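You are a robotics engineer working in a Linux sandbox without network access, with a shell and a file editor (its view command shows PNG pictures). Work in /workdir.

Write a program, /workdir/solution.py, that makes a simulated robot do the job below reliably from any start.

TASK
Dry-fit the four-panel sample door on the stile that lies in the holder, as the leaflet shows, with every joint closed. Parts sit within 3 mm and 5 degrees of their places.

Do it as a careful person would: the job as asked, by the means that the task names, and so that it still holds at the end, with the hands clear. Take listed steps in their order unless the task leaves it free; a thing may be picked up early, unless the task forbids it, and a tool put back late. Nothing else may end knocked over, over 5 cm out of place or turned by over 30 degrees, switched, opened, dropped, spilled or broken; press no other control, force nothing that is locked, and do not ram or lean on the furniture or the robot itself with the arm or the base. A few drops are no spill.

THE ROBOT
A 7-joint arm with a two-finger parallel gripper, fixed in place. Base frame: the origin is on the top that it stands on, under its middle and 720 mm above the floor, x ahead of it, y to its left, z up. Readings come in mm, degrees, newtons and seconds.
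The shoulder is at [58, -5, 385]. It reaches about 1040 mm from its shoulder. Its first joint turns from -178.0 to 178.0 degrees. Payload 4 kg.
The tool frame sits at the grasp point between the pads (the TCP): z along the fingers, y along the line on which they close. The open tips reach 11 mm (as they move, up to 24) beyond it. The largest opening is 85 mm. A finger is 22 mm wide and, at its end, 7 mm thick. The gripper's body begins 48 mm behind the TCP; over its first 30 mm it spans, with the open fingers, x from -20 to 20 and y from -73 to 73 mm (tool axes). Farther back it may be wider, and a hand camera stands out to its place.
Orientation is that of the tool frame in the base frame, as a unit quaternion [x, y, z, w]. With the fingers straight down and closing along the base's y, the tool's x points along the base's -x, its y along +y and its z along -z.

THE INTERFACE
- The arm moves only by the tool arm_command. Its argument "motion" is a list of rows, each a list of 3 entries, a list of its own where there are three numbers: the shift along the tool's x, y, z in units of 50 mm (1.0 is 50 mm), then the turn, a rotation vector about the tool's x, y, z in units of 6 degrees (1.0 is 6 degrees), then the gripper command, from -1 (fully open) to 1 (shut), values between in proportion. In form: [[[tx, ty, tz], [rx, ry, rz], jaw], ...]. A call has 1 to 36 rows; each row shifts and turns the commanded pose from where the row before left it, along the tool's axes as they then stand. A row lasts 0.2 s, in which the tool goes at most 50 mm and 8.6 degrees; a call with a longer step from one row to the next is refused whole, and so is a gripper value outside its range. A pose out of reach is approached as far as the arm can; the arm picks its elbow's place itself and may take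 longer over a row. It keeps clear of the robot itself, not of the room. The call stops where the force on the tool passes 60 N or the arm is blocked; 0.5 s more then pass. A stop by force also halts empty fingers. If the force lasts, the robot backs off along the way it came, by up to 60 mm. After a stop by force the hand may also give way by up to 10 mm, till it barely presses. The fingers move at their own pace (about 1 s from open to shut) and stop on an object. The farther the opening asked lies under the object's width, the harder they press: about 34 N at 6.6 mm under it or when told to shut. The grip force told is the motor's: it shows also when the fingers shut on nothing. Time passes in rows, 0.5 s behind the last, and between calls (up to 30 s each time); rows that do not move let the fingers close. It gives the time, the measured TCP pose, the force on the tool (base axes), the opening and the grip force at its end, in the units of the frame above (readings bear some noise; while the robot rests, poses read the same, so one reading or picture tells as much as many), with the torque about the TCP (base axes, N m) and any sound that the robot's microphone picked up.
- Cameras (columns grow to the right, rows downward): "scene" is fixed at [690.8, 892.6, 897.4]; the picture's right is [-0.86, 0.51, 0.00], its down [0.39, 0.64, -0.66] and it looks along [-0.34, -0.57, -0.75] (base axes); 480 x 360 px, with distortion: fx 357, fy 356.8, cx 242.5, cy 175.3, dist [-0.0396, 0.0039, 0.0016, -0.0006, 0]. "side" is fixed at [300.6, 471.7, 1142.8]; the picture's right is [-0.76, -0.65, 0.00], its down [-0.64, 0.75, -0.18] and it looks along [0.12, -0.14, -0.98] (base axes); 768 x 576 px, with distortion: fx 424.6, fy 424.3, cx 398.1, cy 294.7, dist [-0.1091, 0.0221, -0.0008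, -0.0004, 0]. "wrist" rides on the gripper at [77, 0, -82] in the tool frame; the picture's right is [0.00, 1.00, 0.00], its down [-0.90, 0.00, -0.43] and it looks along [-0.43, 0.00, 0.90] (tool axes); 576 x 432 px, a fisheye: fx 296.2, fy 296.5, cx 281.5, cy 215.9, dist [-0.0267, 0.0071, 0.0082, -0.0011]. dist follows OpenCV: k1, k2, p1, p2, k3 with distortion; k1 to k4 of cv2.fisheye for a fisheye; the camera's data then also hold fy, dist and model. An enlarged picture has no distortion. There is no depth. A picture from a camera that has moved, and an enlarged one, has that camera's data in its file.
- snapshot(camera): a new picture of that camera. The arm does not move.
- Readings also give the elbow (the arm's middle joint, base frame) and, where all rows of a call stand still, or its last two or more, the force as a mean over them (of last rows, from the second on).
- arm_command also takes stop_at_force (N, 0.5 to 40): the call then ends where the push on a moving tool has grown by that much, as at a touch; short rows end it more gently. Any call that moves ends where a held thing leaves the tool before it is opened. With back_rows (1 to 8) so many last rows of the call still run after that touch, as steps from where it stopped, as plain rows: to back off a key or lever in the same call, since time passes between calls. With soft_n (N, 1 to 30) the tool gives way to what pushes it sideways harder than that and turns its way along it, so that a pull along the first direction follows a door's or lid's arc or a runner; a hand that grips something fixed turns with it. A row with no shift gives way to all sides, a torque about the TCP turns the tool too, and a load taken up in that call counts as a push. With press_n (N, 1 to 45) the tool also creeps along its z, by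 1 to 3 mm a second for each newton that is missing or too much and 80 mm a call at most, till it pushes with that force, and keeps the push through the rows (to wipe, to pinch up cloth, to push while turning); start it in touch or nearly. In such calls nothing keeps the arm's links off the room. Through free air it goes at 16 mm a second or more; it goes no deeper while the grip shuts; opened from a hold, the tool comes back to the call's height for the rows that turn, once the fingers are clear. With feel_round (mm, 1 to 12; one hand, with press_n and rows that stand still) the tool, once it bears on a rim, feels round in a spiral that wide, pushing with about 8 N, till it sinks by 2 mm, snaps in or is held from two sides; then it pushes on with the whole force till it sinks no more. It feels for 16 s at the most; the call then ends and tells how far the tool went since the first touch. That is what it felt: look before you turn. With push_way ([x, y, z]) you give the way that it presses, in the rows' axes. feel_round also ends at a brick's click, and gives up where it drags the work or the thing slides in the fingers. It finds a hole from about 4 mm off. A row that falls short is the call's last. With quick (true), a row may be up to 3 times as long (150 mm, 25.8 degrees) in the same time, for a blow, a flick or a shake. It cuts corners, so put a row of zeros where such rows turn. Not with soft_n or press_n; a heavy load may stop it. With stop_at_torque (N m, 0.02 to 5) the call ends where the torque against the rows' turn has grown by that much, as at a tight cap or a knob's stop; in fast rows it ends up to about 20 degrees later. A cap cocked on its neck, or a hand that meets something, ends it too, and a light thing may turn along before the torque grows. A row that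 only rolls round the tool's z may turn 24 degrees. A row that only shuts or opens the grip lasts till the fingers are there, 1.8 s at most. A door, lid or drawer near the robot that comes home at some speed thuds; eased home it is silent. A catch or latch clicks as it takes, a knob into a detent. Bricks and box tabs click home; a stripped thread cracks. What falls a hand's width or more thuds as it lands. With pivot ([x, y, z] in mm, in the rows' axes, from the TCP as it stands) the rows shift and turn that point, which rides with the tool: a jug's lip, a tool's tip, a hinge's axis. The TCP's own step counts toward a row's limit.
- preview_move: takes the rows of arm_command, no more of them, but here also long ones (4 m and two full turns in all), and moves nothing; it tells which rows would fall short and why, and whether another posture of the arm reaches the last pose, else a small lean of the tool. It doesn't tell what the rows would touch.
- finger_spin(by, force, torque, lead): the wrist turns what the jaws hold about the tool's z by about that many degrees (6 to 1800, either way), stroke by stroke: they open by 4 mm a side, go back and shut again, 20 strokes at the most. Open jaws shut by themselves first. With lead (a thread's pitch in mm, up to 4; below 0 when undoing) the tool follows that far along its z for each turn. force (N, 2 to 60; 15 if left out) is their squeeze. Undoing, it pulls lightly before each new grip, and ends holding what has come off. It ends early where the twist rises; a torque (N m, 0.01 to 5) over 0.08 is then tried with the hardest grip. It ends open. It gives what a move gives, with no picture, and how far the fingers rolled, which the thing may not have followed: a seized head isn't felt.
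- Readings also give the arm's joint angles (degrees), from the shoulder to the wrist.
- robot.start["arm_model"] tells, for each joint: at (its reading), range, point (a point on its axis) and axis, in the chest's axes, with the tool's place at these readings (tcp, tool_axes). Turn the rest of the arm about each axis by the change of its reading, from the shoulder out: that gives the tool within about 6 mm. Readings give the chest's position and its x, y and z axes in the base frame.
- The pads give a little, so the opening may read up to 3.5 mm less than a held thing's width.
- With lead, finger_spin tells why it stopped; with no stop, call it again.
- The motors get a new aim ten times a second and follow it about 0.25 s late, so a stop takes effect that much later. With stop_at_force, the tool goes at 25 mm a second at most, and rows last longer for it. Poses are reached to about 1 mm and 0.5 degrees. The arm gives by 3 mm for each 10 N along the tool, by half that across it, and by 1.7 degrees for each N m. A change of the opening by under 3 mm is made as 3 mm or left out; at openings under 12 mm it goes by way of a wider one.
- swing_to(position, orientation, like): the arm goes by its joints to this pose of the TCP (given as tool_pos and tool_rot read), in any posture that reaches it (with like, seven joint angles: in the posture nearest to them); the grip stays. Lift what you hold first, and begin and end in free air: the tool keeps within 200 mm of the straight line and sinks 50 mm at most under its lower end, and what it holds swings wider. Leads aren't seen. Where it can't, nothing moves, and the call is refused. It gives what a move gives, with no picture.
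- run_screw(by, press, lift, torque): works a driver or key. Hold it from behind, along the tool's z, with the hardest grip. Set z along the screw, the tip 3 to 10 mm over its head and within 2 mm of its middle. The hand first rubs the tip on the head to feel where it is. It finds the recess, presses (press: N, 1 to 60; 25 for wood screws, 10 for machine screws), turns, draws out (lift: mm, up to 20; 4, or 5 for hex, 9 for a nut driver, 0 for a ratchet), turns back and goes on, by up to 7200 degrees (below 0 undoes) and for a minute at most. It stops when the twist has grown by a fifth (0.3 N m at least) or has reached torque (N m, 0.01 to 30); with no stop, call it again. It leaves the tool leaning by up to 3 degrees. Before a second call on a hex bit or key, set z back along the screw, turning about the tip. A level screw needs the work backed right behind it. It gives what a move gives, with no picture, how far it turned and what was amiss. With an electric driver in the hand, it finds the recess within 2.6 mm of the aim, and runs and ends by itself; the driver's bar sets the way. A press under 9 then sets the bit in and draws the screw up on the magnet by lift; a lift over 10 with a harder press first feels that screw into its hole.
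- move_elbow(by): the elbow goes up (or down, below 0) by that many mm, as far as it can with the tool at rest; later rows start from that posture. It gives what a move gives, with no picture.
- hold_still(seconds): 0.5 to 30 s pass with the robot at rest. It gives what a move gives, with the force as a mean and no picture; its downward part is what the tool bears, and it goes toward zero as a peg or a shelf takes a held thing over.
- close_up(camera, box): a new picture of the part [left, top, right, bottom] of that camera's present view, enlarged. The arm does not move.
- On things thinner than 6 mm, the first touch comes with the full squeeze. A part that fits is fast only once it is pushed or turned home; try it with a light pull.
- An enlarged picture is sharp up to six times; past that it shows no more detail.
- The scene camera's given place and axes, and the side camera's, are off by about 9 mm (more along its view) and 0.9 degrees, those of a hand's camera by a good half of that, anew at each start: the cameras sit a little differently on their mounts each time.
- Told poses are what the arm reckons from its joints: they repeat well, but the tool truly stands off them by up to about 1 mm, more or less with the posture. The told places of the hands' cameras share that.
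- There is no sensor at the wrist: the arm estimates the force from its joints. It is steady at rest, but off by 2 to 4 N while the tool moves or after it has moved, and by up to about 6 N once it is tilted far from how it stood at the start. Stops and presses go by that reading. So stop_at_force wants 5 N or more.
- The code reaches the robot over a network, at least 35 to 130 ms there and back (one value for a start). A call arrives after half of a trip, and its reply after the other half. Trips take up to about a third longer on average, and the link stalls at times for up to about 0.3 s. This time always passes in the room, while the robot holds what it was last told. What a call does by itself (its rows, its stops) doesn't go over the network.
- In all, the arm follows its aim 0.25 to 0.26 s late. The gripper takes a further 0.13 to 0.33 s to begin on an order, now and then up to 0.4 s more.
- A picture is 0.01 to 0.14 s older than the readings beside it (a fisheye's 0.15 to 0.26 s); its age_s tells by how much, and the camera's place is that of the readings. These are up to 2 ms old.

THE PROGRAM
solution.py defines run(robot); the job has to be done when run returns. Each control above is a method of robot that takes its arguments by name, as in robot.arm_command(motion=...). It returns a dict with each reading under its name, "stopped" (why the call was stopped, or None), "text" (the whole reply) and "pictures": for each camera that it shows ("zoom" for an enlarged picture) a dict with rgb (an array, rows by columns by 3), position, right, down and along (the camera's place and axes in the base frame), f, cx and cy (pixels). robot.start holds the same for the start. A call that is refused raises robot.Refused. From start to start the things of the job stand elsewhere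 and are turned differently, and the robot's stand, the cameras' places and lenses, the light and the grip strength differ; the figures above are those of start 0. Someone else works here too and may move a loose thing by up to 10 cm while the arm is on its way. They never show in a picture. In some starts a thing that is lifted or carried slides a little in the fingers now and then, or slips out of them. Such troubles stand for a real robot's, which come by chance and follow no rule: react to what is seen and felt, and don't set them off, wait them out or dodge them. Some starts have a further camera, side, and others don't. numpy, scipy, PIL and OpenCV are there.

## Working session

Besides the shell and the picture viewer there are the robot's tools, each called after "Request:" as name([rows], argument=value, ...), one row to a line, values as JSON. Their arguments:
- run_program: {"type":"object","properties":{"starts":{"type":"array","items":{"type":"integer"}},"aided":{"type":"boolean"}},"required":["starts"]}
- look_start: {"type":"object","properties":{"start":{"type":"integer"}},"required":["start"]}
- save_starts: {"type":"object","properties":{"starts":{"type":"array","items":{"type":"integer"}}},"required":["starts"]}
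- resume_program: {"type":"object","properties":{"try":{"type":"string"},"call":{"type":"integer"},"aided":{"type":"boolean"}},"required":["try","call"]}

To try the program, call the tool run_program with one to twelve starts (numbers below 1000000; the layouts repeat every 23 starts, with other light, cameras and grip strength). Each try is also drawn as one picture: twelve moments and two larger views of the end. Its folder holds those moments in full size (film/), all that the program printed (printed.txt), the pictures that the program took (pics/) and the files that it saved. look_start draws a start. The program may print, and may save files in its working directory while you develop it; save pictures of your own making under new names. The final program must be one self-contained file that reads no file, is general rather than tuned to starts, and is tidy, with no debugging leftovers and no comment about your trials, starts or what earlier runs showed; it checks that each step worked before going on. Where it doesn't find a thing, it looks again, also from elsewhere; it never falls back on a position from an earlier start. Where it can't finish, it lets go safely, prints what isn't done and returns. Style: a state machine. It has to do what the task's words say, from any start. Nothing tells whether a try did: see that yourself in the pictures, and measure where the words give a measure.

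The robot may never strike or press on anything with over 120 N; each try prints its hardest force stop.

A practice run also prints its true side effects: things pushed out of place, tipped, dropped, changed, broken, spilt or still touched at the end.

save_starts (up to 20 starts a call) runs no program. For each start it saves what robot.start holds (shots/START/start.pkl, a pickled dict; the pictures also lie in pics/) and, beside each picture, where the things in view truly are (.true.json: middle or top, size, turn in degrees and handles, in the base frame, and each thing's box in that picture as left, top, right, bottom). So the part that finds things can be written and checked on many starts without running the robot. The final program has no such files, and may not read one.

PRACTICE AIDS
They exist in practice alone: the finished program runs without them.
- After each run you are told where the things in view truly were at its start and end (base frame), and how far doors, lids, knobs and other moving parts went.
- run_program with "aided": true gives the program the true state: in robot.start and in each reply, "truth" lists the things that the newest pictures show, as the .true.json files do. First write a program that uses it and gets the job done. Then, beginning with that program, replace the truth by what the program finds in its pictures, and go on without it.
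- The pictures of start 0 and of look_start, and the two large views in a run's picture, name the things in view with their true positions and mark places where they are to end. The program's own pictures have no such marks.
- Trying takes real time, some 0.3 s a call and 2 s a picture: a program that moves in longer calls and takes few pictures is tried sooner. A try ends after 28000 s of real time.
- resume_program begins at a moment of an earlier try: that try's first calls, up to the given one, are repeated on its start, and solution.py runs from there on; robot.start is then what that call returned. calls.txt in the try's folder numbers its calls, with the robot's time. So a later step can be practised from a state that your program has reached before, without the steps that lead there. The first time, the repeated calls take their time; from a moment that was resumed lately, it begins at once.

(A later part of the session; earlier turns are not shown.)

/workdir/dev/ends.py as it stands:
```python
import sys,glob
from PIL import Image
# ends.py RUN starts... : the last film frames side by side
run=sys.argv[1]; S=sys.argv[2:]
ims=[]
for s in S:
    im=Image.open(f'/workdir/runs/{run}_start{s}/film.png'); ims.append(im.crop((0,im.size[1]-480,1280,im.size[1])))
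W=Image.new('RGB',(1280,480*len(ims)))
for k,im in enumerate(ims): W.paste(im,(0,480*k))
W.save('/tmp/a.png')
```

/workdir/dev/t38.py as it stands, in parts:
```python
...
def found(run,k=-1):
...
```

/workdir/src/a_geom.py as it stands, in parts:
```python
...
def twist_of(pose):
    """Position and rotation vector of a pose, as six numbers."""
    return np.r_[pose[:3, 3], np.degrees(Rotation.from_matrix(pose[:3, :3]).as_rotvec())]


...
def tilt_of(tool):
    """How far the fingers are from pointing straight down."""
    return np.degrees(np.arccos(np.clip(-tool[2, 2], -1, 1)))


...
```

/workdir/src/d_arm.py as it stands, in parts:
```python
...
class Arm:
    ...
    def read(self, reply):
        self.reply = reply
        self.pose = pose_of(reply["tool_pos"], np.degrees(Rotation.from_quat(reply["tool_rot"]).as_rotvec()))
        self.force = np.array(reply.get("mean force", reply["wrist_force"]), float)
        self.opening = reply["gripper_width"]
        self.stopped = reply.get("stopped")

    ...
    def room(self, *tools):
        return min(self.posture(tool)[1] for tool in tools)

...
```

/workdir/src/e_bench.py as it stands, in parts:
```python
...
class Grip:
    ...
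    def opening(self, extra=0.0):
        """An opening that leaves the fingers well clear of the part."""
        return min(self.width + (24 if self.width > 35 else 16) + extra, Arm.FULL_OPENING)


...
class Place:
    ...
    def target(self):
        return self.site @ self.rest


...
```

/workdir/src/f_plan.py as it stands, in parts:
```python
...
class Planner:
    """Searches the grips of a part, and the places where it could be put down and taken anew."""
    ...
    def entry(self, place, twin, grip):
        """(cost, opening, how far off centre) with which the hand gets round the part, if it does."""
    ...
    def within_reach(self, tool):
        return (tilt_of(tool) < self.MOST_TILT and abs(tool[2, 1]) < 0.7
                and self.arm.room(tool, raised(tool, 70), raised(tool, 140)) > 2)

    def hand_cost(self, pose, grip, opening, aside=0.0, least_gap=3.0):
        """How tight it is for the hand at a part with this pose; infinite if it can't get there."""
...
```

```bash
cd /workdir; ls dev runs 2>/dev/null | head -150; cat dev/x_drop.py dev/drop.sh dev/note.py dev/sum.sh dev/t38.py dev/t40.py dev/off.py dev/ed.py
```

```text
dev:
drop.sh
ed.py
ends.py
f_job_v1.py
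kin.py
lib.py
mont.py
note.py
off.py
show.py
src_v1
src_v2
src_v3
src_v4
src_v5
sum.sh
t1.py
t10.py
t11.py
t12.py
t13.py
t14.py
t15.py
t16.py
t17.py
t18.py
t19.py
t2.py
t20.py
t21.py
t22.py
t3.py
t30.py
t31.py
t32.py
t33.py
t34.py
t35.py
t36.py
t37.py
t38.py
t39.py
t4.py
t40.py
t5.py
t6.py
t7.py
t8.py
t9.py
x_drop.py
x_sing.py
x_survey.py
x_zoom.py

runs:
002_start0
003_start0
004_start0
005_start0
006_start0
007_start0
008_start0
009_start0
009_start1
009_start10
009_start11
009_start2
009_start3
009_start4
009_start5
009_start6
009_start7
009_start8
009_start9
010_start0
011_start0
012_start0
013_start0
014_start0
015_start1
015_start2
015_start3
016_start1
017_start0
017_start2
017_start3
017_start4
018_start0
018_start1
018_start10
018_start11
018_start2
018_start3
018_start4
018_start5
018_start6
018_start7
018_start8
018_start9
019_start1
019_start4
020_start1
020_start4
021_start0
021_start2
021_start3
021_start5
022_start0
023_start0
023_start2
024_start10
024_start11
024_start3
024_start6
024_start7
024_start8
024_start9
025_start1
025_start2
025_start4
025_start5
026_start1
027_start24
027_start25
027_start27
027_start28
028_start24
028_start25
028_start27
028_start29
029_start25
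029_start27
029_start29
029_start30

import random as _random
class _Proxy:
    def __init__(s,robot): s.r=robot; s.row=None; s.open=0
    def __getattr__(s,k): return getattr(s.r,k)
    def arm_command(s,motion,**o):
        if s.row is None: return s.r.arm_command(motion=motion,**o)
        if s.row>=len(motion)-1 and len(motion)==36:
            s.row-=len(motion); s.row=max(s.row,0); return s.r.arm_command(motion=motion,**o)
        k=min(s.row,len(motion)-1); s.row=None
        m=[list(r) for r in motion[:k+3]]
        for r in m[k:]: r[2]=s.open
        m+=[[[0,0,0],[0,0,0],s.open]]*3
        s.r.arm_command(motion=m)
        rep=dict(s.r.arm_command(motion=[[[0,0,0],[0,0,0],1.0]]*5)); rep['stopped']='INDUCED DROP at row %d'%k
        return rep
_carry=Job.carry
def _dcarry(self):
    R=self._rng; p=self.part
    if self.tries['induced',p]<DROP_MOST and R.random()<DROP_P.get(p.kind,0):
        self.tries['induced',p]+=1
        self.robot.row=R.choice(DROP_ROWS)
        self.robot.open=float(np.clip(1-2*(self.plan.grip.width+25)/85,-1,1))
        note('INDUCE',p.name,self.robot.row)
    return _carry(self)
Job.carry=_dcarry
def run(robot):
    j=Job(_Proxy(robot)); j._rng=_random.Random(int(abs(robot.start['pictures']['scene']['position'][0])*1000)+DROP_SEED); j.run()
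# usage: drop.sh "dict" most seed [rows]
cd /workdir
echo "DROP_P=$1; DROP_MOST=$2; DROP_SEED=$3; DROP_ROWS=${4:-(0,0,0,1,1,2,2,3,4,6,9,13)}" > /tmp/dropcfg.py
sh build.sh dev/x_drop.py /tmp/dropcfg.py


import pickle
_n=[0]
np.set_printoptions(precision=2,suppress=True,linewidth=200)
def _shape(s):
    for k,v in globals().items():
        if v is s: return k
        if isinstance(v,dict) and k.isupper():
            for kk,vv in v.items():
                if vv is s: return '%s[%r]'%(k,kk)
    return s.solids
def _view(v):
    d={k:x for k,x in v.__dict__.items() if k not in('rgb','blurred','unblocked','blockers')}
    d['jpg']=cv2.imencode('.jpg',v.rgb.astype(np.uint8),[1,96])[1]
    d['blockers']=[(_shape(s),p,m) for s,p,m in v.blockers]
    return d
def note(*a,fit=None,job=None,views=None):
    if job is not None:
        _n[0]+=1; a=a+('#%d'%_n[0],); b=job.bench
        with open('job%03d.pkl'%_n[0],'wb') as f:
            pickle.dump(dict(views=[_view(v) for v in views],door=b.door,mount=job.arm.mounts,fixtures={_shape(k):v for k,v in b.fixtures.items()},
                parts=[(p.pose,p.astray,p.fitted) for p in b.parts],reply={k:v for k,v in job.arm.reply.items() if k!='pictures'}),f)
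    if fit is not None:
        _n[0]+=1; a=a+('#%d'%_n[0],)
        with open('fit%03d.pkl'%_n[0],'wb') as f:
            pickle.dump(dict(views=[_view(v) for v in fit.views],shape=_shape(fit.shape),guess=fit.guess,pose=fit.pose,basis=fit.basis,
                         others=[(_shape(s),p) for s,p in fit.others]),f)
    with open('log.txt','a') as f: print(*a,file=f)
for d in /workdir/runs/$1*; do echo "#### $d"; grep -n "== GIVE\|== PARK\|== SET_DOWN\|^found\|^INDUCE\|^felt\|^plan.*spot\|^plan.*slot \|^plan [0-9][0-9]\.\|== DRAG\|^no plan" $d/log.txt | sed 's/  */ /g; s/\. / /g; s/\(\.[0-9]\)[0-9]*/\1/g; s/ (step .)//' | cut -c1-${2:-130} | head -${3:-30}; echo "blocked $(grep -c BLOCKED $d/log.txt)" $(grep -h "^gap" $d/log.txt | tr -d '\n' | sed 's/gap//g; s/  */ /g' | cut -c1-200); done
# t38.py RUN [k-th found, default last]: plan offline for a found part
import re
src=open('/workdir/dev/t34.py').read().split("if __name__")[0]; exec(src)
def found(run,k=-1):
    L=open(f'/workdir/runs/{run}/log.txt').read().split('\n'); out=[]
    for l in L:
        if l.startswith('survey'): n=int(l.split('#')[1])
        if l.startswith('hunt'): name=l[5:l.index(')')+1]
        if l.startswith('found'): out.append((n,int(l.split('#')[1]),name))
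    n,m,name=out[k]
    arm,b,V=loadjob(run,n)
    b.find_loose_parts(V)
    part=[p for p in b.parts if p.name==name][0]; part.pose=loadfit(run,m)['pose']; part.astray=True
    if part.kind=='stile': part.pose=b.along_door(part.pose)
    return arm,b,part
if __name__=='__main__':
    arm,b,part=found(sys.argv[1],int(sys.argv[2]) if len(sys.argv)>2 else -1)
    print(sys.argv[1],part.name,twist_of(part.pose)); showplan(arm,b,part)
import sys
A=sys.argv[1:]; sys.argv=['x']
src=open('/workdir/dev/t38.py').read().split("if __name__=='__main__':\n    arm")[0]; exec(src)
arm,b,part=found(A[0],int(A[1]) if len(A)>1 else -1)
pl=Planner(arm,b,part); here=Place(0,'here',part.pose,np.eye(4))
print(part.name,part.pose[:3].round(2).tolist())
for s,p in pl.things:
    d=clearance(part.shape,part.pose,[(s,p)],30)
    if d<30: print(s.high,twist_of(p),round(d,1))
for name,G in (('any',pl.any_grips),('slight',pl.slight_grips)):
    R=[(g,t) for g in G for t in range(len(part.twins)) if pl.within_reach(part.pose@part.twins[t]@g.pose)]
    E=[(g,t) for g,t in R if pl.entry(here,t,g)]
    print(name,len(G),'reach',len(R),'entry',len(E),'onward',[sum(bool(pl.onward(g,k)) for g,t in E[:12]) for k in (1,2,3)])
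print([(p.kind,twist_of(p.site)[[0,1,5]].round().tolist(),round(p.rest[2,3]),[bool(pl.route(p,k)) for k in (0,1)]) for p in pl.places[::4]][:14])
exec(open('/workdir/dev/lib.py').read())
def truth(s):
    T={}
    for f in glob.glob(f'/workdir/shots/{s}/pics/*.true.json'):
        for t in json.load(open(f))['things']:
            T[(t['name'],tuple(t['centre']))]=t
    return list(T.values())
def views(s,run='009'):
    st=pickle.load(open(f'/workdir/shots/{s}/start.pkl','rb'))
    tool=pose_of(st['tool_pos'],np.degrees(Rotation.from_quat(st['tool_rot']).as_rotvec()))
    cam=inverse(tool)@View(st['pictures']['wrist']).told
    V=[]
    for f in sorted(glob.glob(f'/workdir/runs/{run}_start{s}/pics/*_wrist.png'))[1:]:
        v=View(load(f)); v.blockers=[(hand_shape(85,False),v.told@inverse(cam),1.0)]; V.append(v)
    return V
def note(*a,**k): pass
class R: pass
def offline(s):
    r=R(); r.start=pickle.load(open(f'/workdir/shots/{s}/start.pkl','rb')); arm=Arm(r)
    V=views(s); T=truth(s); b=Bench()
    d=[t for t in T if t['name']=='door stile' and t['tilt']==0][0]
    b.door=shift(*d['centre'])@spin(z=d['yaw'])
    t0=time.time(); b.find_loose_parts(V); 
    return arm,b,T,time.time()-t0

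def _views(L):
    vs=[]
    for x in L:
        v=View.__new__(View); v.__dict__.update(x); v.rgb=cv2.imdecode(x['jpg'],1).astype(np.float32); v.blurred={}; v.unblocked=None
        v.blockers=[(_sh(s),p,m) for s,p,m in x['blockers']]; vs.append(v)
    return vs
def loadjob(run,n=None):
    f=sorted(glob.glob('/workdir/runs/%s/job%s.pkl'%(run,'*' if n is None else '%03d'%n)))[0]
    d=pickle.load(open(f,'rb')); s=int(run.split('start')[1])%23
    r=R(); r.start=pickle.load(open(f'/workdir/shots/{s if s<12 else 0}/start.pkl','rb')); arm=Arm(r); arm.mounts=d['mount'] if isinstance(d['mount'],dict) else {'wrist':d['mount']}
    b=Bench(); b.door=d['door']; b.fixtures={_sh(k):v for k,v in d['fixtures'].items()}
    for p,(pose,a,f) in zip(b.parts,d['parts']): p.pose,p.astray,p.fitted=pose,a,f
    return arm,b,_views(d['views'])
def rep(f,a,b,n=1):
    p='/workdir/src/'+[x for x in __import__('os').listdir('/workdir/src') if x.startswith(f+'_')][0]; s=open(p).read()
    assert s.count(a)>=1,(f,a)
    assert n!=1 or s.count(a)==1,('many',f,a)
    open(p,'w').write(s.replace(a,b))
def cut(f,a,b,new):
    p='/workdir/src/'+[x for x in __import__('os').listdir('/workdir/src') if x.startswith(f+'_')][0]; s=open(p).read()
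    i=s.index(a); j=s.index(b,i) if b else len(s)
    open(p,'w').write(s[:i]+new+s[j:])
```

View /workdir/start0/pics/000_scene.png

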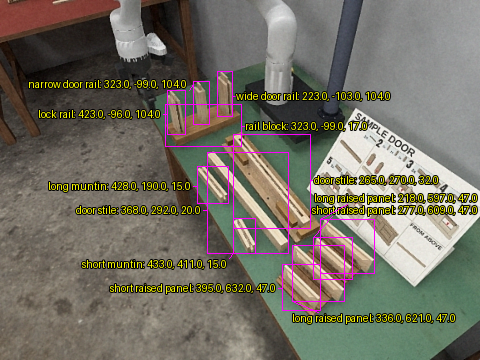

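```bash
cd /workdir; cp -r src dev/src_v6; cat dev/t34.py dev/lib.py; grep -n "swing_to\|Refused\|found no way" -r runs/029_start29/printed.txt runs/029_start25/printed.txt | head; cat runs/029_start29/printed.txt | tail -20
```

```text
exec(open('/workdir/dev/off.py').read())
def showplan(arm,b,part):
    t=time.time()
    for k in range(4):
        pl=Planner(arm,b,part); plan=pl.plan()
        if plan is None: print('none',time.time()-t); return
        print(round(plan.cost,1),'grip',plan.grip.axis,twist_of(plan.grip.pose).round(),plan.grip.width,'open',plan.opening,'aside',plan.aside,plan.place.kind,twist_of(plan.place.target).round(),'tilts',round(tilt_of(plan.source@plan.grip.pose)),round(tilt_of(plan.place.target@plan.grip.pose)),'t %.1f'%(time.time()-t))
        if plan.place.kind=='seat': return
        part.pose=plan.place.target
if __name__=='__main__':
  for run,n,m in (('024_start10',145,147),('024_start3',196,198)):
    arm,b,V=loadjob(run,n)
    b.find_loose_parts(V)
    part=b.parts[-1]; part.pose=b.along_door(loadfit(run,m)['pose']); part.astray=True
    print(part.pose)
    showplan(arm,b,part)
import sys,json,glob,os,time,pickle
import numpy as np, cv2
from PIL import Image
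np.set_printoptions(precision=2,suppress=True,linewidth=170)
for f in sorted(glob.glob('/workdir/src/[a-z]_*.py')): exec(compile(open(f).read(),f,'exec'),globals())
def load(path):
    path=path.replace('.png','')
    d=json.load(open(path+'.json')); d['rgb']=np.array(Image.open(path+'.png').convert('RGB')); return d
def draw(view,items,name=None,scale=1):
    im=cv2.resize(view.rgb.astype(np.uint8),None,fx=scale,fy=scale,interpolation=cv2.INTER_CUBIC)
    for k,(shape,pose) in enumerate(items):
        p=Probe(view,shape,pose,[o for j,o in enumerate(items) if j!=k],4)
        if not len(p.index): continue
        off,w=p.match(np.zeros(6),1.0)
        for uv,ww in zip(p.pixels,w):
            cv2.circle(im,tuple(np.rint((uv+.5)*scale-.5).astype(int)),1,(0,0,255) if ww>0.2 else (255,0,0),-1)
    if name: Image.fromarray(im).save(name)
    return im
def mont(ims,cols,name='/tmp/a.png'):
    h=max(m.shape[0] for m in ims);w=max(m.shape[1] for m in ims)
    W=np.zeros((h*((len(ims)+cols-1)//cols),w*cols,3),np.uint8)
    for i,m in enumerate(ims): W[(i//cols)*h:(i//cols)*h+m.shape[0],(i%cols)*w:(i%cols)*w+m.shape[1]]=m
    Image.fromarray(W).save(name)
def lines(view,shape,pose,others=()):
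    p=Probe(view,shape,pose,others,9); off,w=p.match(np.zeros(6),4.0)
    for l in np.unique(shape.lines[p.index]):
        m=(shape.lines[p.index]==l)&(w>0.25)
        if m.sum()<2: continue
        P=shape.points[p.index][m]; t=shape.tangents[p.index][m][0]; s=p.slopes[m,:3].mean(0)
        print('  pt',P.mean(0),'t',t.argmax(),'n',m.sum(),'px %.2f'%np.median(off[m]),'slope',s,'mm',np.where(np.abs(s)>0.4*np.abs(s).max(),np.median(off[m])/np.where(np.abs(s)>1e-6,s,1),np.nan),'w %.2f'%w[m].mean())
def note(*a): print(*a)
def _sh(s): return eval(s) if isinstance(s,str) else Shape(s,spacing=6.0)
def loadfit(run,n):
    d=pickle.load(open(glob.glob('/workdir/runs/%s*/fit%03d.pkl'%(run,n))[0],'rb'))
    vs=[]
    for x in d['views']:
        v=View.__new__(View); v.__dict__.update(x); v.rgb=cv2.imdecode(x['jpg'],1).astype(np.float32); v.blurred={}; v.unblocked=None
        v.blockers=[(_sh(s),p,m) for s,p,m in x['blockers']]; vs.append(v)
    d['views']=vs; d['shape']=_sh(d['shape']); d['others']=[(_sh(s),p) for s,p in d['others']]
    B=d['basis']; d['spread']=np.diag(B).copy()
    K=np.degrees(B[:3,3:])/np.maximum(d['spread'][3:],1e-9); d['pivot']=np.array([K[2,1],K[0,2],K[1,0]])
    return d
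def refit(d,**k):
    a=dict(views=d['views'],shape=d['shape'],guess=d['guess'],spread=d['spread'],others=d['others'],pivot=d['pivot']); a.update(k); return Fit(**a)
def drawfit(d,pose=None):
    ims=[]
    for view in d['views']:
        im=view.rgb.astype(np.uint8).copy()
        p=Probe(view,d['shape'],d['pose'] if pose is None else pose,d['others'],4)
        if len(p.index):
            off,w=p.match(np.zeros(6),1.0)
            for uv,ww in zip(p.pixels,w): cv2.circle(im,tuple(np.rint(uv).astype(int)),1,(0,0,255) if ww>0.2 else (255,0,0),-1)
        ims.append(im)
    return ims
runs/029_start29/printed.txt:6:APPROACH: it found no way there; nothing moved
CARRY: the arm stopped short: INDUCED DROP at row 4
CARRY: the arm stopped short: INDUCED DROP at row 9
CARRY: the arm stopped short: INDUCED DROP at row 3
CARRY: the arm stopped short: INDUCED DROP at row 3
RECOVER: the arm stopped short: None
APPROACH: it found no way there; nothing moved
Not done, still to fit: short panel (step 5), top stile (step 6).
```

```bash
cd /workdir; time python3 dev/t40.py 029_start29 2>&1 | tail -20; python3 dev/ends.py 029 29 30 2>&1 | tail -2
```

```text
short panel (step 5) [[-0.47, -0.0, -0.88, 261.56], [-0.88, 0.0, 0.47, 577.52], [-0.0, 1.0, -0.0, 28.23]]
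[ 65. 110.  20.] [239.74 601.93  -0.61  -0.13  -0.06  81.1 ] 0.7
[212.  13.  20.] [265.78 270.89  31.93   0.02  -0.01  89.99] 24.3
[235.  50.  36.] [265.78 270.89   0.     0.02  -0.01  89.99] 4.8
any 192 reach 68 entry 38 onward [0, 0, 0]
slight 320 reach 300 entry 110 onward [0, 0, 0]
[('slot', [329.0, 588.0, 81.0], 35, [True, True]), ('slot', [269.0, 597.0, 81.0], 35, [True, True]), ('slot', [210.0, 607.0, 81.0], 35, [True, True]), ('slot', [151.0, 616.0, 81.0], 35, [True, True]), ('slot', [329.0, 588.0, 81.0], 57, [False, False]), ('slot', [269.0, 597.0, 81.0], 57, [False, False]), ('slot', [210.0, 607.0, 81.0], 57, [False, False]), ('slot', [151.0, 616.0, 81.0], 57, [False, False]), ('spot', [358.0, -273.0, 180.0], 8, [False, False]), ('spot', [370.0, -261.0, 90.0], 8, [False, False]), ('spot', [370.0, -261.0, 120.0], 8, [False, False]), ('spot', [370.0, -261.0, 150.0], 8, [False, False]), ('spot', [370.0, -261.0, -150.0], 8, [False, False]), ('spot', [370.0, -261.0, -120.0], 8, [False, False])]
real	0m45.236s
user	0m46.134s
sys	0m0.304s
```

```bash
cd /workdir; cat > dev/t41.py <<'E'
import sys
A=sys.argv[1:]; sys.argv=['x']
src=open('/workdir/dev/t38.py').read().split("if __name__=='__main__':\n    arm")[0]; exec(src)
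arm,b,part=found(A[0],int(A[1]) if len(A)>1 else -1)
pl=Planner(arm,b,part)
P=[p for p in pl.places if p.kind=='slot' and p.rest[2,3]>50][4]
print(P.target)
for g in pl.any_grips:
    if g.axis!=1: continue
    for t in range(4):
        tool=P.target@part.twins[t]@g.pose
        if tilt_of(tool)<63:
            e=pl.entry(P,t,g)
            ups=[q for q in pl.places if q.kind=='slot' and q.rest[2,3]<50]
            print(twist_of(g.pose).round(),t,'tilt',round(tilt_of(tool)),'room',round(arm.room(tool)),'entry',e and round(e[0],1),'up',sum(pl.within_reach(q.target@g.pose) for q in ups),sum(pl.hand_cost(q.target,g,g.opening())<np.inf for q in ups))
E
python3 dev/t41.py 029_start29 2>&1 | awk 'NR<=5 || NR%3==0' | head -70
```

```text
[[  0.    -0.99   0.15 269.23]
 [ -0.     0.15   0.99 597.36]
 [ -1.    -0.    -0.    68.46]
 [  0.     0.     0.     1.  ]]
[ 46.   0.  14. 154.   0. -93.] 2 tilt 28 room -22 entry None up 0 0
[ 46.   0.  14. 154.   0. -93.] 3 tilt 28 room 5 entry 6.0 up 0 0
[ 46.  -0. -14.  -0. -62.  -0.] 2 tilt 28 room 5 entry 6.0 up 0 0
[  46.    0.  -14.   93.    0. -154.] 3 tilt 28 room -22 entry None up 4 1
[  24.   -0.   24.   -0. -150.   -0.] 2 tilt 60 room -24 entry None up 4 2
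[ 24.  -0. -24.  -0. -30.  -0.] 3 tilt 60 room -24 entry None up 1 0
[ 44.   0.  17. 160.   0. -83.] 2 tilt 35 room -22 entry None up 0 0
[  44.   -0.   17.   -0. -125.   -0.] 3 tilt 35 room -18 entry None up 4 1
[  44.    0.  -17.   83.    0. -160.] 2 tilt 35 room -18 entry None up 4 1
[  48.    0.    9.  143.    0. -110.] 3 tilt 15 room 17 entry 1.4 up 0 0
[ 48.  -0.  -9.  -0. -75.  -0.] 2 tilt 15 room 17 entry 1.4 up 0 0
[  48.    0.   -9.  110.    0. -143.] 3 tilt 15 room 0 entry None up 0 0
[  29.   -0.   20.   -0. -135.   -0.] 2 tilt 45 room -22 entry None up 4 2
[ 29.  -0. -20.  -0. -45.  -0.] 3 tilt 45 room -22 entry None up 0 0
[ 42.   0.  20. 166.   0. -69.] 2 tilt 45 room -22 entry None up 0 0
[  42.   -0.   20.   -0. -135.   -0.] 3 tilt 45 room -20 entry None up 4 2
[  42.    0.  -20.   69.    0. -166.] 2 tilt 45 room -20 entry None up 4 2
[ 32.   0.  17. 160.   0. -83.] 3 tilt 35 room 5 entry None up 0 0
[ 32.  -0. -17.  -0. -55.  -0.] 2 tilt 35 room 5 entry None up 0 0
[  32.    0.  -17.   83.    0. -160.] 3 tilt 35 room -22 entry None up 4 2
[ 49.  -0.   3.  -0. -90.  -0.] 2 tilt 0 room 27 entry 0.0 up 0 0
[ 49.  -0.  -3.  -0. -90.  -0.] 3 tilt 0 room 5 entry 5.9 up 0 0
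[ 12.   0.  24. 174.   0. -47.] 2 tilt 60 room -23 entry None up 1 0
[  12.   -0.   24.   -0. -150.   -0.] 3 tilt 60 room -2 entry None up 4 2
[  12.    0.  -24.   47.    0. -174.] 2 tilt 60 room -2 entry None up 4 2
[ 33.   0.  14. 154.   0. -93.] 3 tilt 28 room 5 entry 6.0 up 0 0
[ 33.  -0. -14.  -0. -62.  -0.] 2 tilt 28 room 5 entry 6.0 up 0 0
[  33.    0.  -14.   93.    0. -154.] 3 tilt 28 room -22 entry None up 4 2
[  37.   -0.   24.   -0. -150.   -0.] 2 tilt 60 room -25 entry None up 4 2
[ 37.  -0. -24.  -0. -30.  -0.] 3 tilt 60 room -25 entry None up 0 0
[  35.    0.    9.  143.    0. -110.] 2 tilt 15 room 1 entry None up 0 0
[  35.   -0.    9.   -0. -105.   -0.] 3 tilt 15 room 12 entry None up 0 0
[  35.    0.   -9.  110.    0. -143.] 2 tilt 15 room 12 entry None up 0 0
[ 17.   0.  20. 166.   0. -69.] 3 tilt 45 room 5 entry None up 0 0
[ 17.  -0. -20.  -0. -45.  -0.] 2 tilt 45 room 5 entry None up 0 0
[  17.    0.  -20.   69.    0. -166.] 3 tilt 45 room -22 entry None up 4 2
[  19.   -0.   17.   -0. -125.   -0.] 2 tilt 35 room -22 entry None up 4 2
[ 19.  -0. -17.  -0. -55.  -0.] 3 tilt 35 room -22 entry None up 0 0
[  36.    0.    3.  127.    0. -127.] 2 tilt 0 room 5 entry 5.9 up 0 0
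[ 36.  -0.   3.  -0. -90.  -0.] 3 tilt 0 room 5 entry 5.9 up 0 0
[  36.    0.   -3.  127.    0. -127.] 2 tilt 0 room 5 entry 5.9 up 0 0
[ 21.   0.  14. 154.   0. -93.] 3 tilt 28 room 5 entry 6.0 up 0 0
[ 21.  -0. -14.  -0. -62.  -0.] 2 tilt 28 room 5 entry 6.0 up 0 0
[  21.    0.  -14.   93.    0. -154.] 3 tilt 28 room -22 entry None up 4 2
[  23.   -0.    9.   -0. -105.   -0.] 2 tilt 15 room 1 entry None up 0 0
[ 23.  -0.  -9.  -0. -75.  -0.] 3 tilt 15 room 1 entry None up 0 0
[  24.    0.    3.  127.    0. -127.] 2 tilt 0 room 5 entry 5.9 up 0 0
[ 24.  -0.   3.  -0. -90.  -0.] 3 tilt 0 room 5 entry 5.9 up 0 0
[  24.    0.   -3.  127.    0. -127.] 2 tilt 0 room 5 entry 5.9 up 0 0
```

```bash
cd /workdir; grep -n "^==\|^plan\|^swing\|^elbow\|^INDUCE\|^found\|^no plan" runs/029_start29/log.txt | sed 's/  */ /g; s/\(\.[0-9]\)[0-9]*/\1/g; s/ (step .)//' | cut -c1-170 | tail -75 | head -60
```

```text
662:no plan short panel [251. 575. 28. 51. -97. -94.]
663:== APPROACH long panel 1620.4 [72.0, 54.8, -2.5, 32.2, 4.9, 93.5, 83.9]
664:plan 39.3 [ 63. -2. -0. 76. -58. -58.] 2 70.5 open 85.0 aside 0 short 0.0 slot [329. 590. 92. 63. -73. 63.] tilts 1.1 14.5
666:== GRASP long panel 1653.0 [61.6, 54.7, -6.3, 38.8, 6.3, 87.0, 105.9]
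671:== CARRY long panel 1663.0 [67.4, 55.7, -4.8, 58.1, 5.4, 66.2, 99.2]
672:elbow 29.5 [80.1, 56.5, 19.1, 60.1, -1.8, 62.0, -77.4] None [ 0.7 0.0 0.1 -0.1 -0.2 0.0]
673:== ALIGN long panel 1672.4 [80.1, 56.5, 19.1, 60.1, -1.8, 62.0, -77.4]
682:== ENTER long panel 1674.7 [79.7, 56.6, 18.8, 60.5, -2.3, 61.8, -77.3]
696:== LOWER long panel 1685.4 [79.6, 57.9, 18.7, 60.9, -2.4, 60.2, -77.5]
699:== RELEASE long panel 1687.0 [79.6, 58.0, 18.6, 61.2, -2.4, 59.8, -77.6]
700:== CHOOSE long panel 1691.9 [79.4, 54.1, 18.9, 57.8, -1.8, 66.8, -76.7]
701:no plan short panel [251. 575. 28. 51. -97. -94.]
702:== APPROACH long panel 1691.9 [79.4, 54.1, 18.9, 57.8, -1.8, 66.8, -76.7]
703:plan 28.9 [ 67. -0. 17. -0. -125. -0.] 1 16.0 open 32.0 aside 0 short 0.0 slot [150. 617. 47. -0. 0. -99.] tilts 34.8 55.0
704:swing [ 58.5 27.3 0. 92.0 -26.4 30.9 -138.4] [58.9, 27.4, 0.9, 91.9, -27.7, 31.4, -137.1] None [ 0.3 0.0 0.1 -0.1 0.0 -0.0]
706:== SURVEY long panel 1728.7 [57.4, 30.2, -1.5, 95.3, -30.3, 25.2, -133.7]
707:swing [62.1 6.1 0. 95.9 -0.0 85.8 -0.2] [60.1, 6.2, -2.2, 96.0, 0.3, 85.8, -0.7] None [-0.1 -0.0 -0.2 -0.0 0.0 0.1]
713:== HUNT long panel 1746.8 [74.3, 44.2, -6.3, 45.8, 5.2, 70.4, -2.3]
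715:swing [ 65.7 57.8 0. 23.0 8.0 99.6 -92.6] [65.9, 57.4, 1.1, 23.9, 7.2, 98.9, -92.2] None [ 0.2 0.6 -0.1 0.2 0.0 -0.1]
716:swing [61.8 46.1 0. 47.0 0.0 78.7 -0.1] [61.1, 46.3, -2.0, 46.9, 1.6, 78.9, -1.0] None [-0.2 -0.1 0.0 -0.0 -0.1 0.2]
717:swing [57.7 57.0 0. 24.6 -8.0 98.7 92.8] [57.0, 56.8, -3.7, 25.2, -4.7, 98.2, 92.2] None [-0.1 -0.4 -0.5 -0.1 -0.2 -0.1]
721:found [349.4 583.8 92.2 -81.3 -52. -63.8] 0.8 [0.9 0.9 0.8 0.9 0.8 0.9] #184
722:== CHOOSE long panel 1778.4 [56.8, 57.9, -3.9, 23.2, -5.0, 99.6, 92.1]
723:no plan short panel [251. 575. 28. 51. -97. -94.]
724:== APPROACH long panel 1778.4 [56.8, 57.9, -3.9, 23.2, -5.0, 99.6, 92.1]
725:plan 23.2 [ 67. -0. 17. -0. -125. -0.] 1 16.0 open 32.0 aside 0 short 0.0 slot [151. 616. 47. -0. 0. -99.] tilts 38.2 55.0
726:swing [ 47.3 33.3 0. 82.8 -42.8 48.6 -126.3] [48.2, 33.4, 1.6, 82.6, -43.5, 49.4, -125.6] None [-0.2 -0.3 0.1 -0.0 0.1 -0.2]
728:== GRASP long panel 1822.6 [45.8, 36.6, -2.2, 87.0, -46.6, 42.8, -119.9]
733:== CARRY long panel 1832.4 [41.3, 47.4, -9.7, 92.2, -55.6, 29.6, -103.7]
734:== ALIGN long panel 1841.9 [70.1, 64.1, -15.5, 129.8, -5.3, -67.8, 15.2]
743:== ENTER long panel 1844.3 [70.3, 66.4, -15.0, 129.9, -4.7, -70.5, 15.2]
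753:== LOWER long panel 1850.5 [70.5, 69.2, -14.6, 128.7, -4.1, -72.0, 15.1]
756:== RELEASE long panel 1852.1 [70.6, 69.6, -14.6, 128.4, -4.0, -72.1, 15.1]
757:== CHOOSE long panel 1856.6 [69.9, 59.3, -16.3, 132.4, -6.7, -65.9, 15.4]
758:no plan short panel [251. 575. 28. 51. -97. -94.]
759:== APPROACH long panel 1856.6 [69.9, 59.3, -16.3, 132.4, -6.7, -65.9, 15.4]
760:plan 2.2 [ 15. 0. 27. 180. 0. 0.] 1 16.0 open 32.0 aside 0 short 0 seat [266. 356. 164. 0. -0. 90.] tilts 0.1 0.0
761:swing [81.6 38.9 0. 61.0 -0.1 80.1 -0.4] [80.8, 39.0, -1.5, 61.1, 0.7, 79.9, -0.8] None [ 0.0 -0.3 0.1 0.2 0.0 -0.0]
763:== GRASP long panel 1896.5 [80.6, 45.1, -1.9, 73.2, 1.7, 61.9, -1.5]
768:== CARRY long panel 1906.2 [81.3, 61.3, -0.9, 60.9, 1.4, 57.6, -1.7]
769:== ALIGN long panel 1910.8 [59.8, 21.1, -3.7, 101.0, 4.0, 56.9, 24.1]
779:== ENTER long panel 1914.2 [58.9, 22.2, -4.0, 101.5, 3.6, 55.6, 25.3]
790:== LOWER long panel 1922.0 [59.0, 25.6, -4.0, 104.8, 4.2, 49.0, 24.6]
794:== RELEASE long panel 1926.9 [60.0, 31.7, -2.5, 108.9, 4.2, 38.7, 24.5]
795:== INSPECT long panel 1931.3 [59.4, 25.4, -3.5, 105.1, 3.8, 48.7, 24.8]
796:swing [ 45.1 28.8 0. 79.9 -14.0 85.7 137.7] [44.9, 28.9, -0.1, 79.9, -14.1, 85.8, 138.1] None [ 0.0 0.3 -0.0 -0.2 0.0 -0.1]
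801:== CHOOSE long panel 1940.4 [45.1, 28.8, 0.0, 79.9, -13.7, 85.8, 137.7]
802:no plan short panel [251. 575. 28. 51. -97. -94.]
803:== SURVEY long panel 1940.4 [45.1, 28.8, 0.0, 79.9, -13.7, 85.8, 137.7]
804:swing [ 1.7 2.5 0. 113.8 25.6 77.9 -124.3] [10.0, 2.3, 8.7, 114.0, 25.4, 77.7, -123.8] None [-0.0 0.0 -0.5 0.0 0.0 -0.0]
805:swing [ 48.3 2.1 0. 114.2 25.5 78.0 -124.6 ] [48.1, 2.3, 0.0, 114.1, 25.6, 78.2, -124.6] None [ 0.3 0.0 -0.1 -0.2 0.1 0.2 ]
806:swing [ 48.0 2.9 0. 101.7 0.0 73.3 -0.2] [42.4, 3.1, -5.9, 101.5, 0.5, 73.4, -0.6] None [-0.2 0.0 -0.4 -0.1 0.0 -0.0]
812:== HUNT long panel 2005.6 [66.7, 46.6, -8.4, 37.7, 6.6, 83.7, -2.6]
814:swing [ 64.0 44.4 0. 50.6 -2.9 85.2 -83.6 ] [64.7, 44.4, 2.0, 50.6, -4.3, 85.4, -82.7] None [ 0.4 -0.3 -0.2 -0.0 0.1 -0.0]
815:swing [70.2 36.3 0. 66.0 0.0 69.5 -0.1] [69.3, 36.4, -1.4, 66.1, 0.8, 69.4, -0.7] None [-0.1 -0.3 -0.1 0.1 0.1 0.2]
816:swing [76.3 44.0 0. 51.4 2.9 84.8 83.5] [75.1, 44.0, -3.0, 51.6, 5.3, 84.7, 82.3] None [ 0.1 -0.4 0.2 -0.1 -0.2 0.0]
820:found [261.6 577.5 28.3 -54.1 89.3 -89.4] 0.7 [0.7 0.7 0.8 0.8 0.8 0.7] #210
821:== CHOOSE long panel 2037.2 [74.6, 44.6, -3.3, 52.4, 4.9, 83.6, 82.5]
822:no plan short panel [262. 578. 28. -54. 89. -89.]
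823:== SURVEY long panel 2037.2 [74.6, 44.6, -3.3, 52.4, 4.9, 83.6, 82.5]
```

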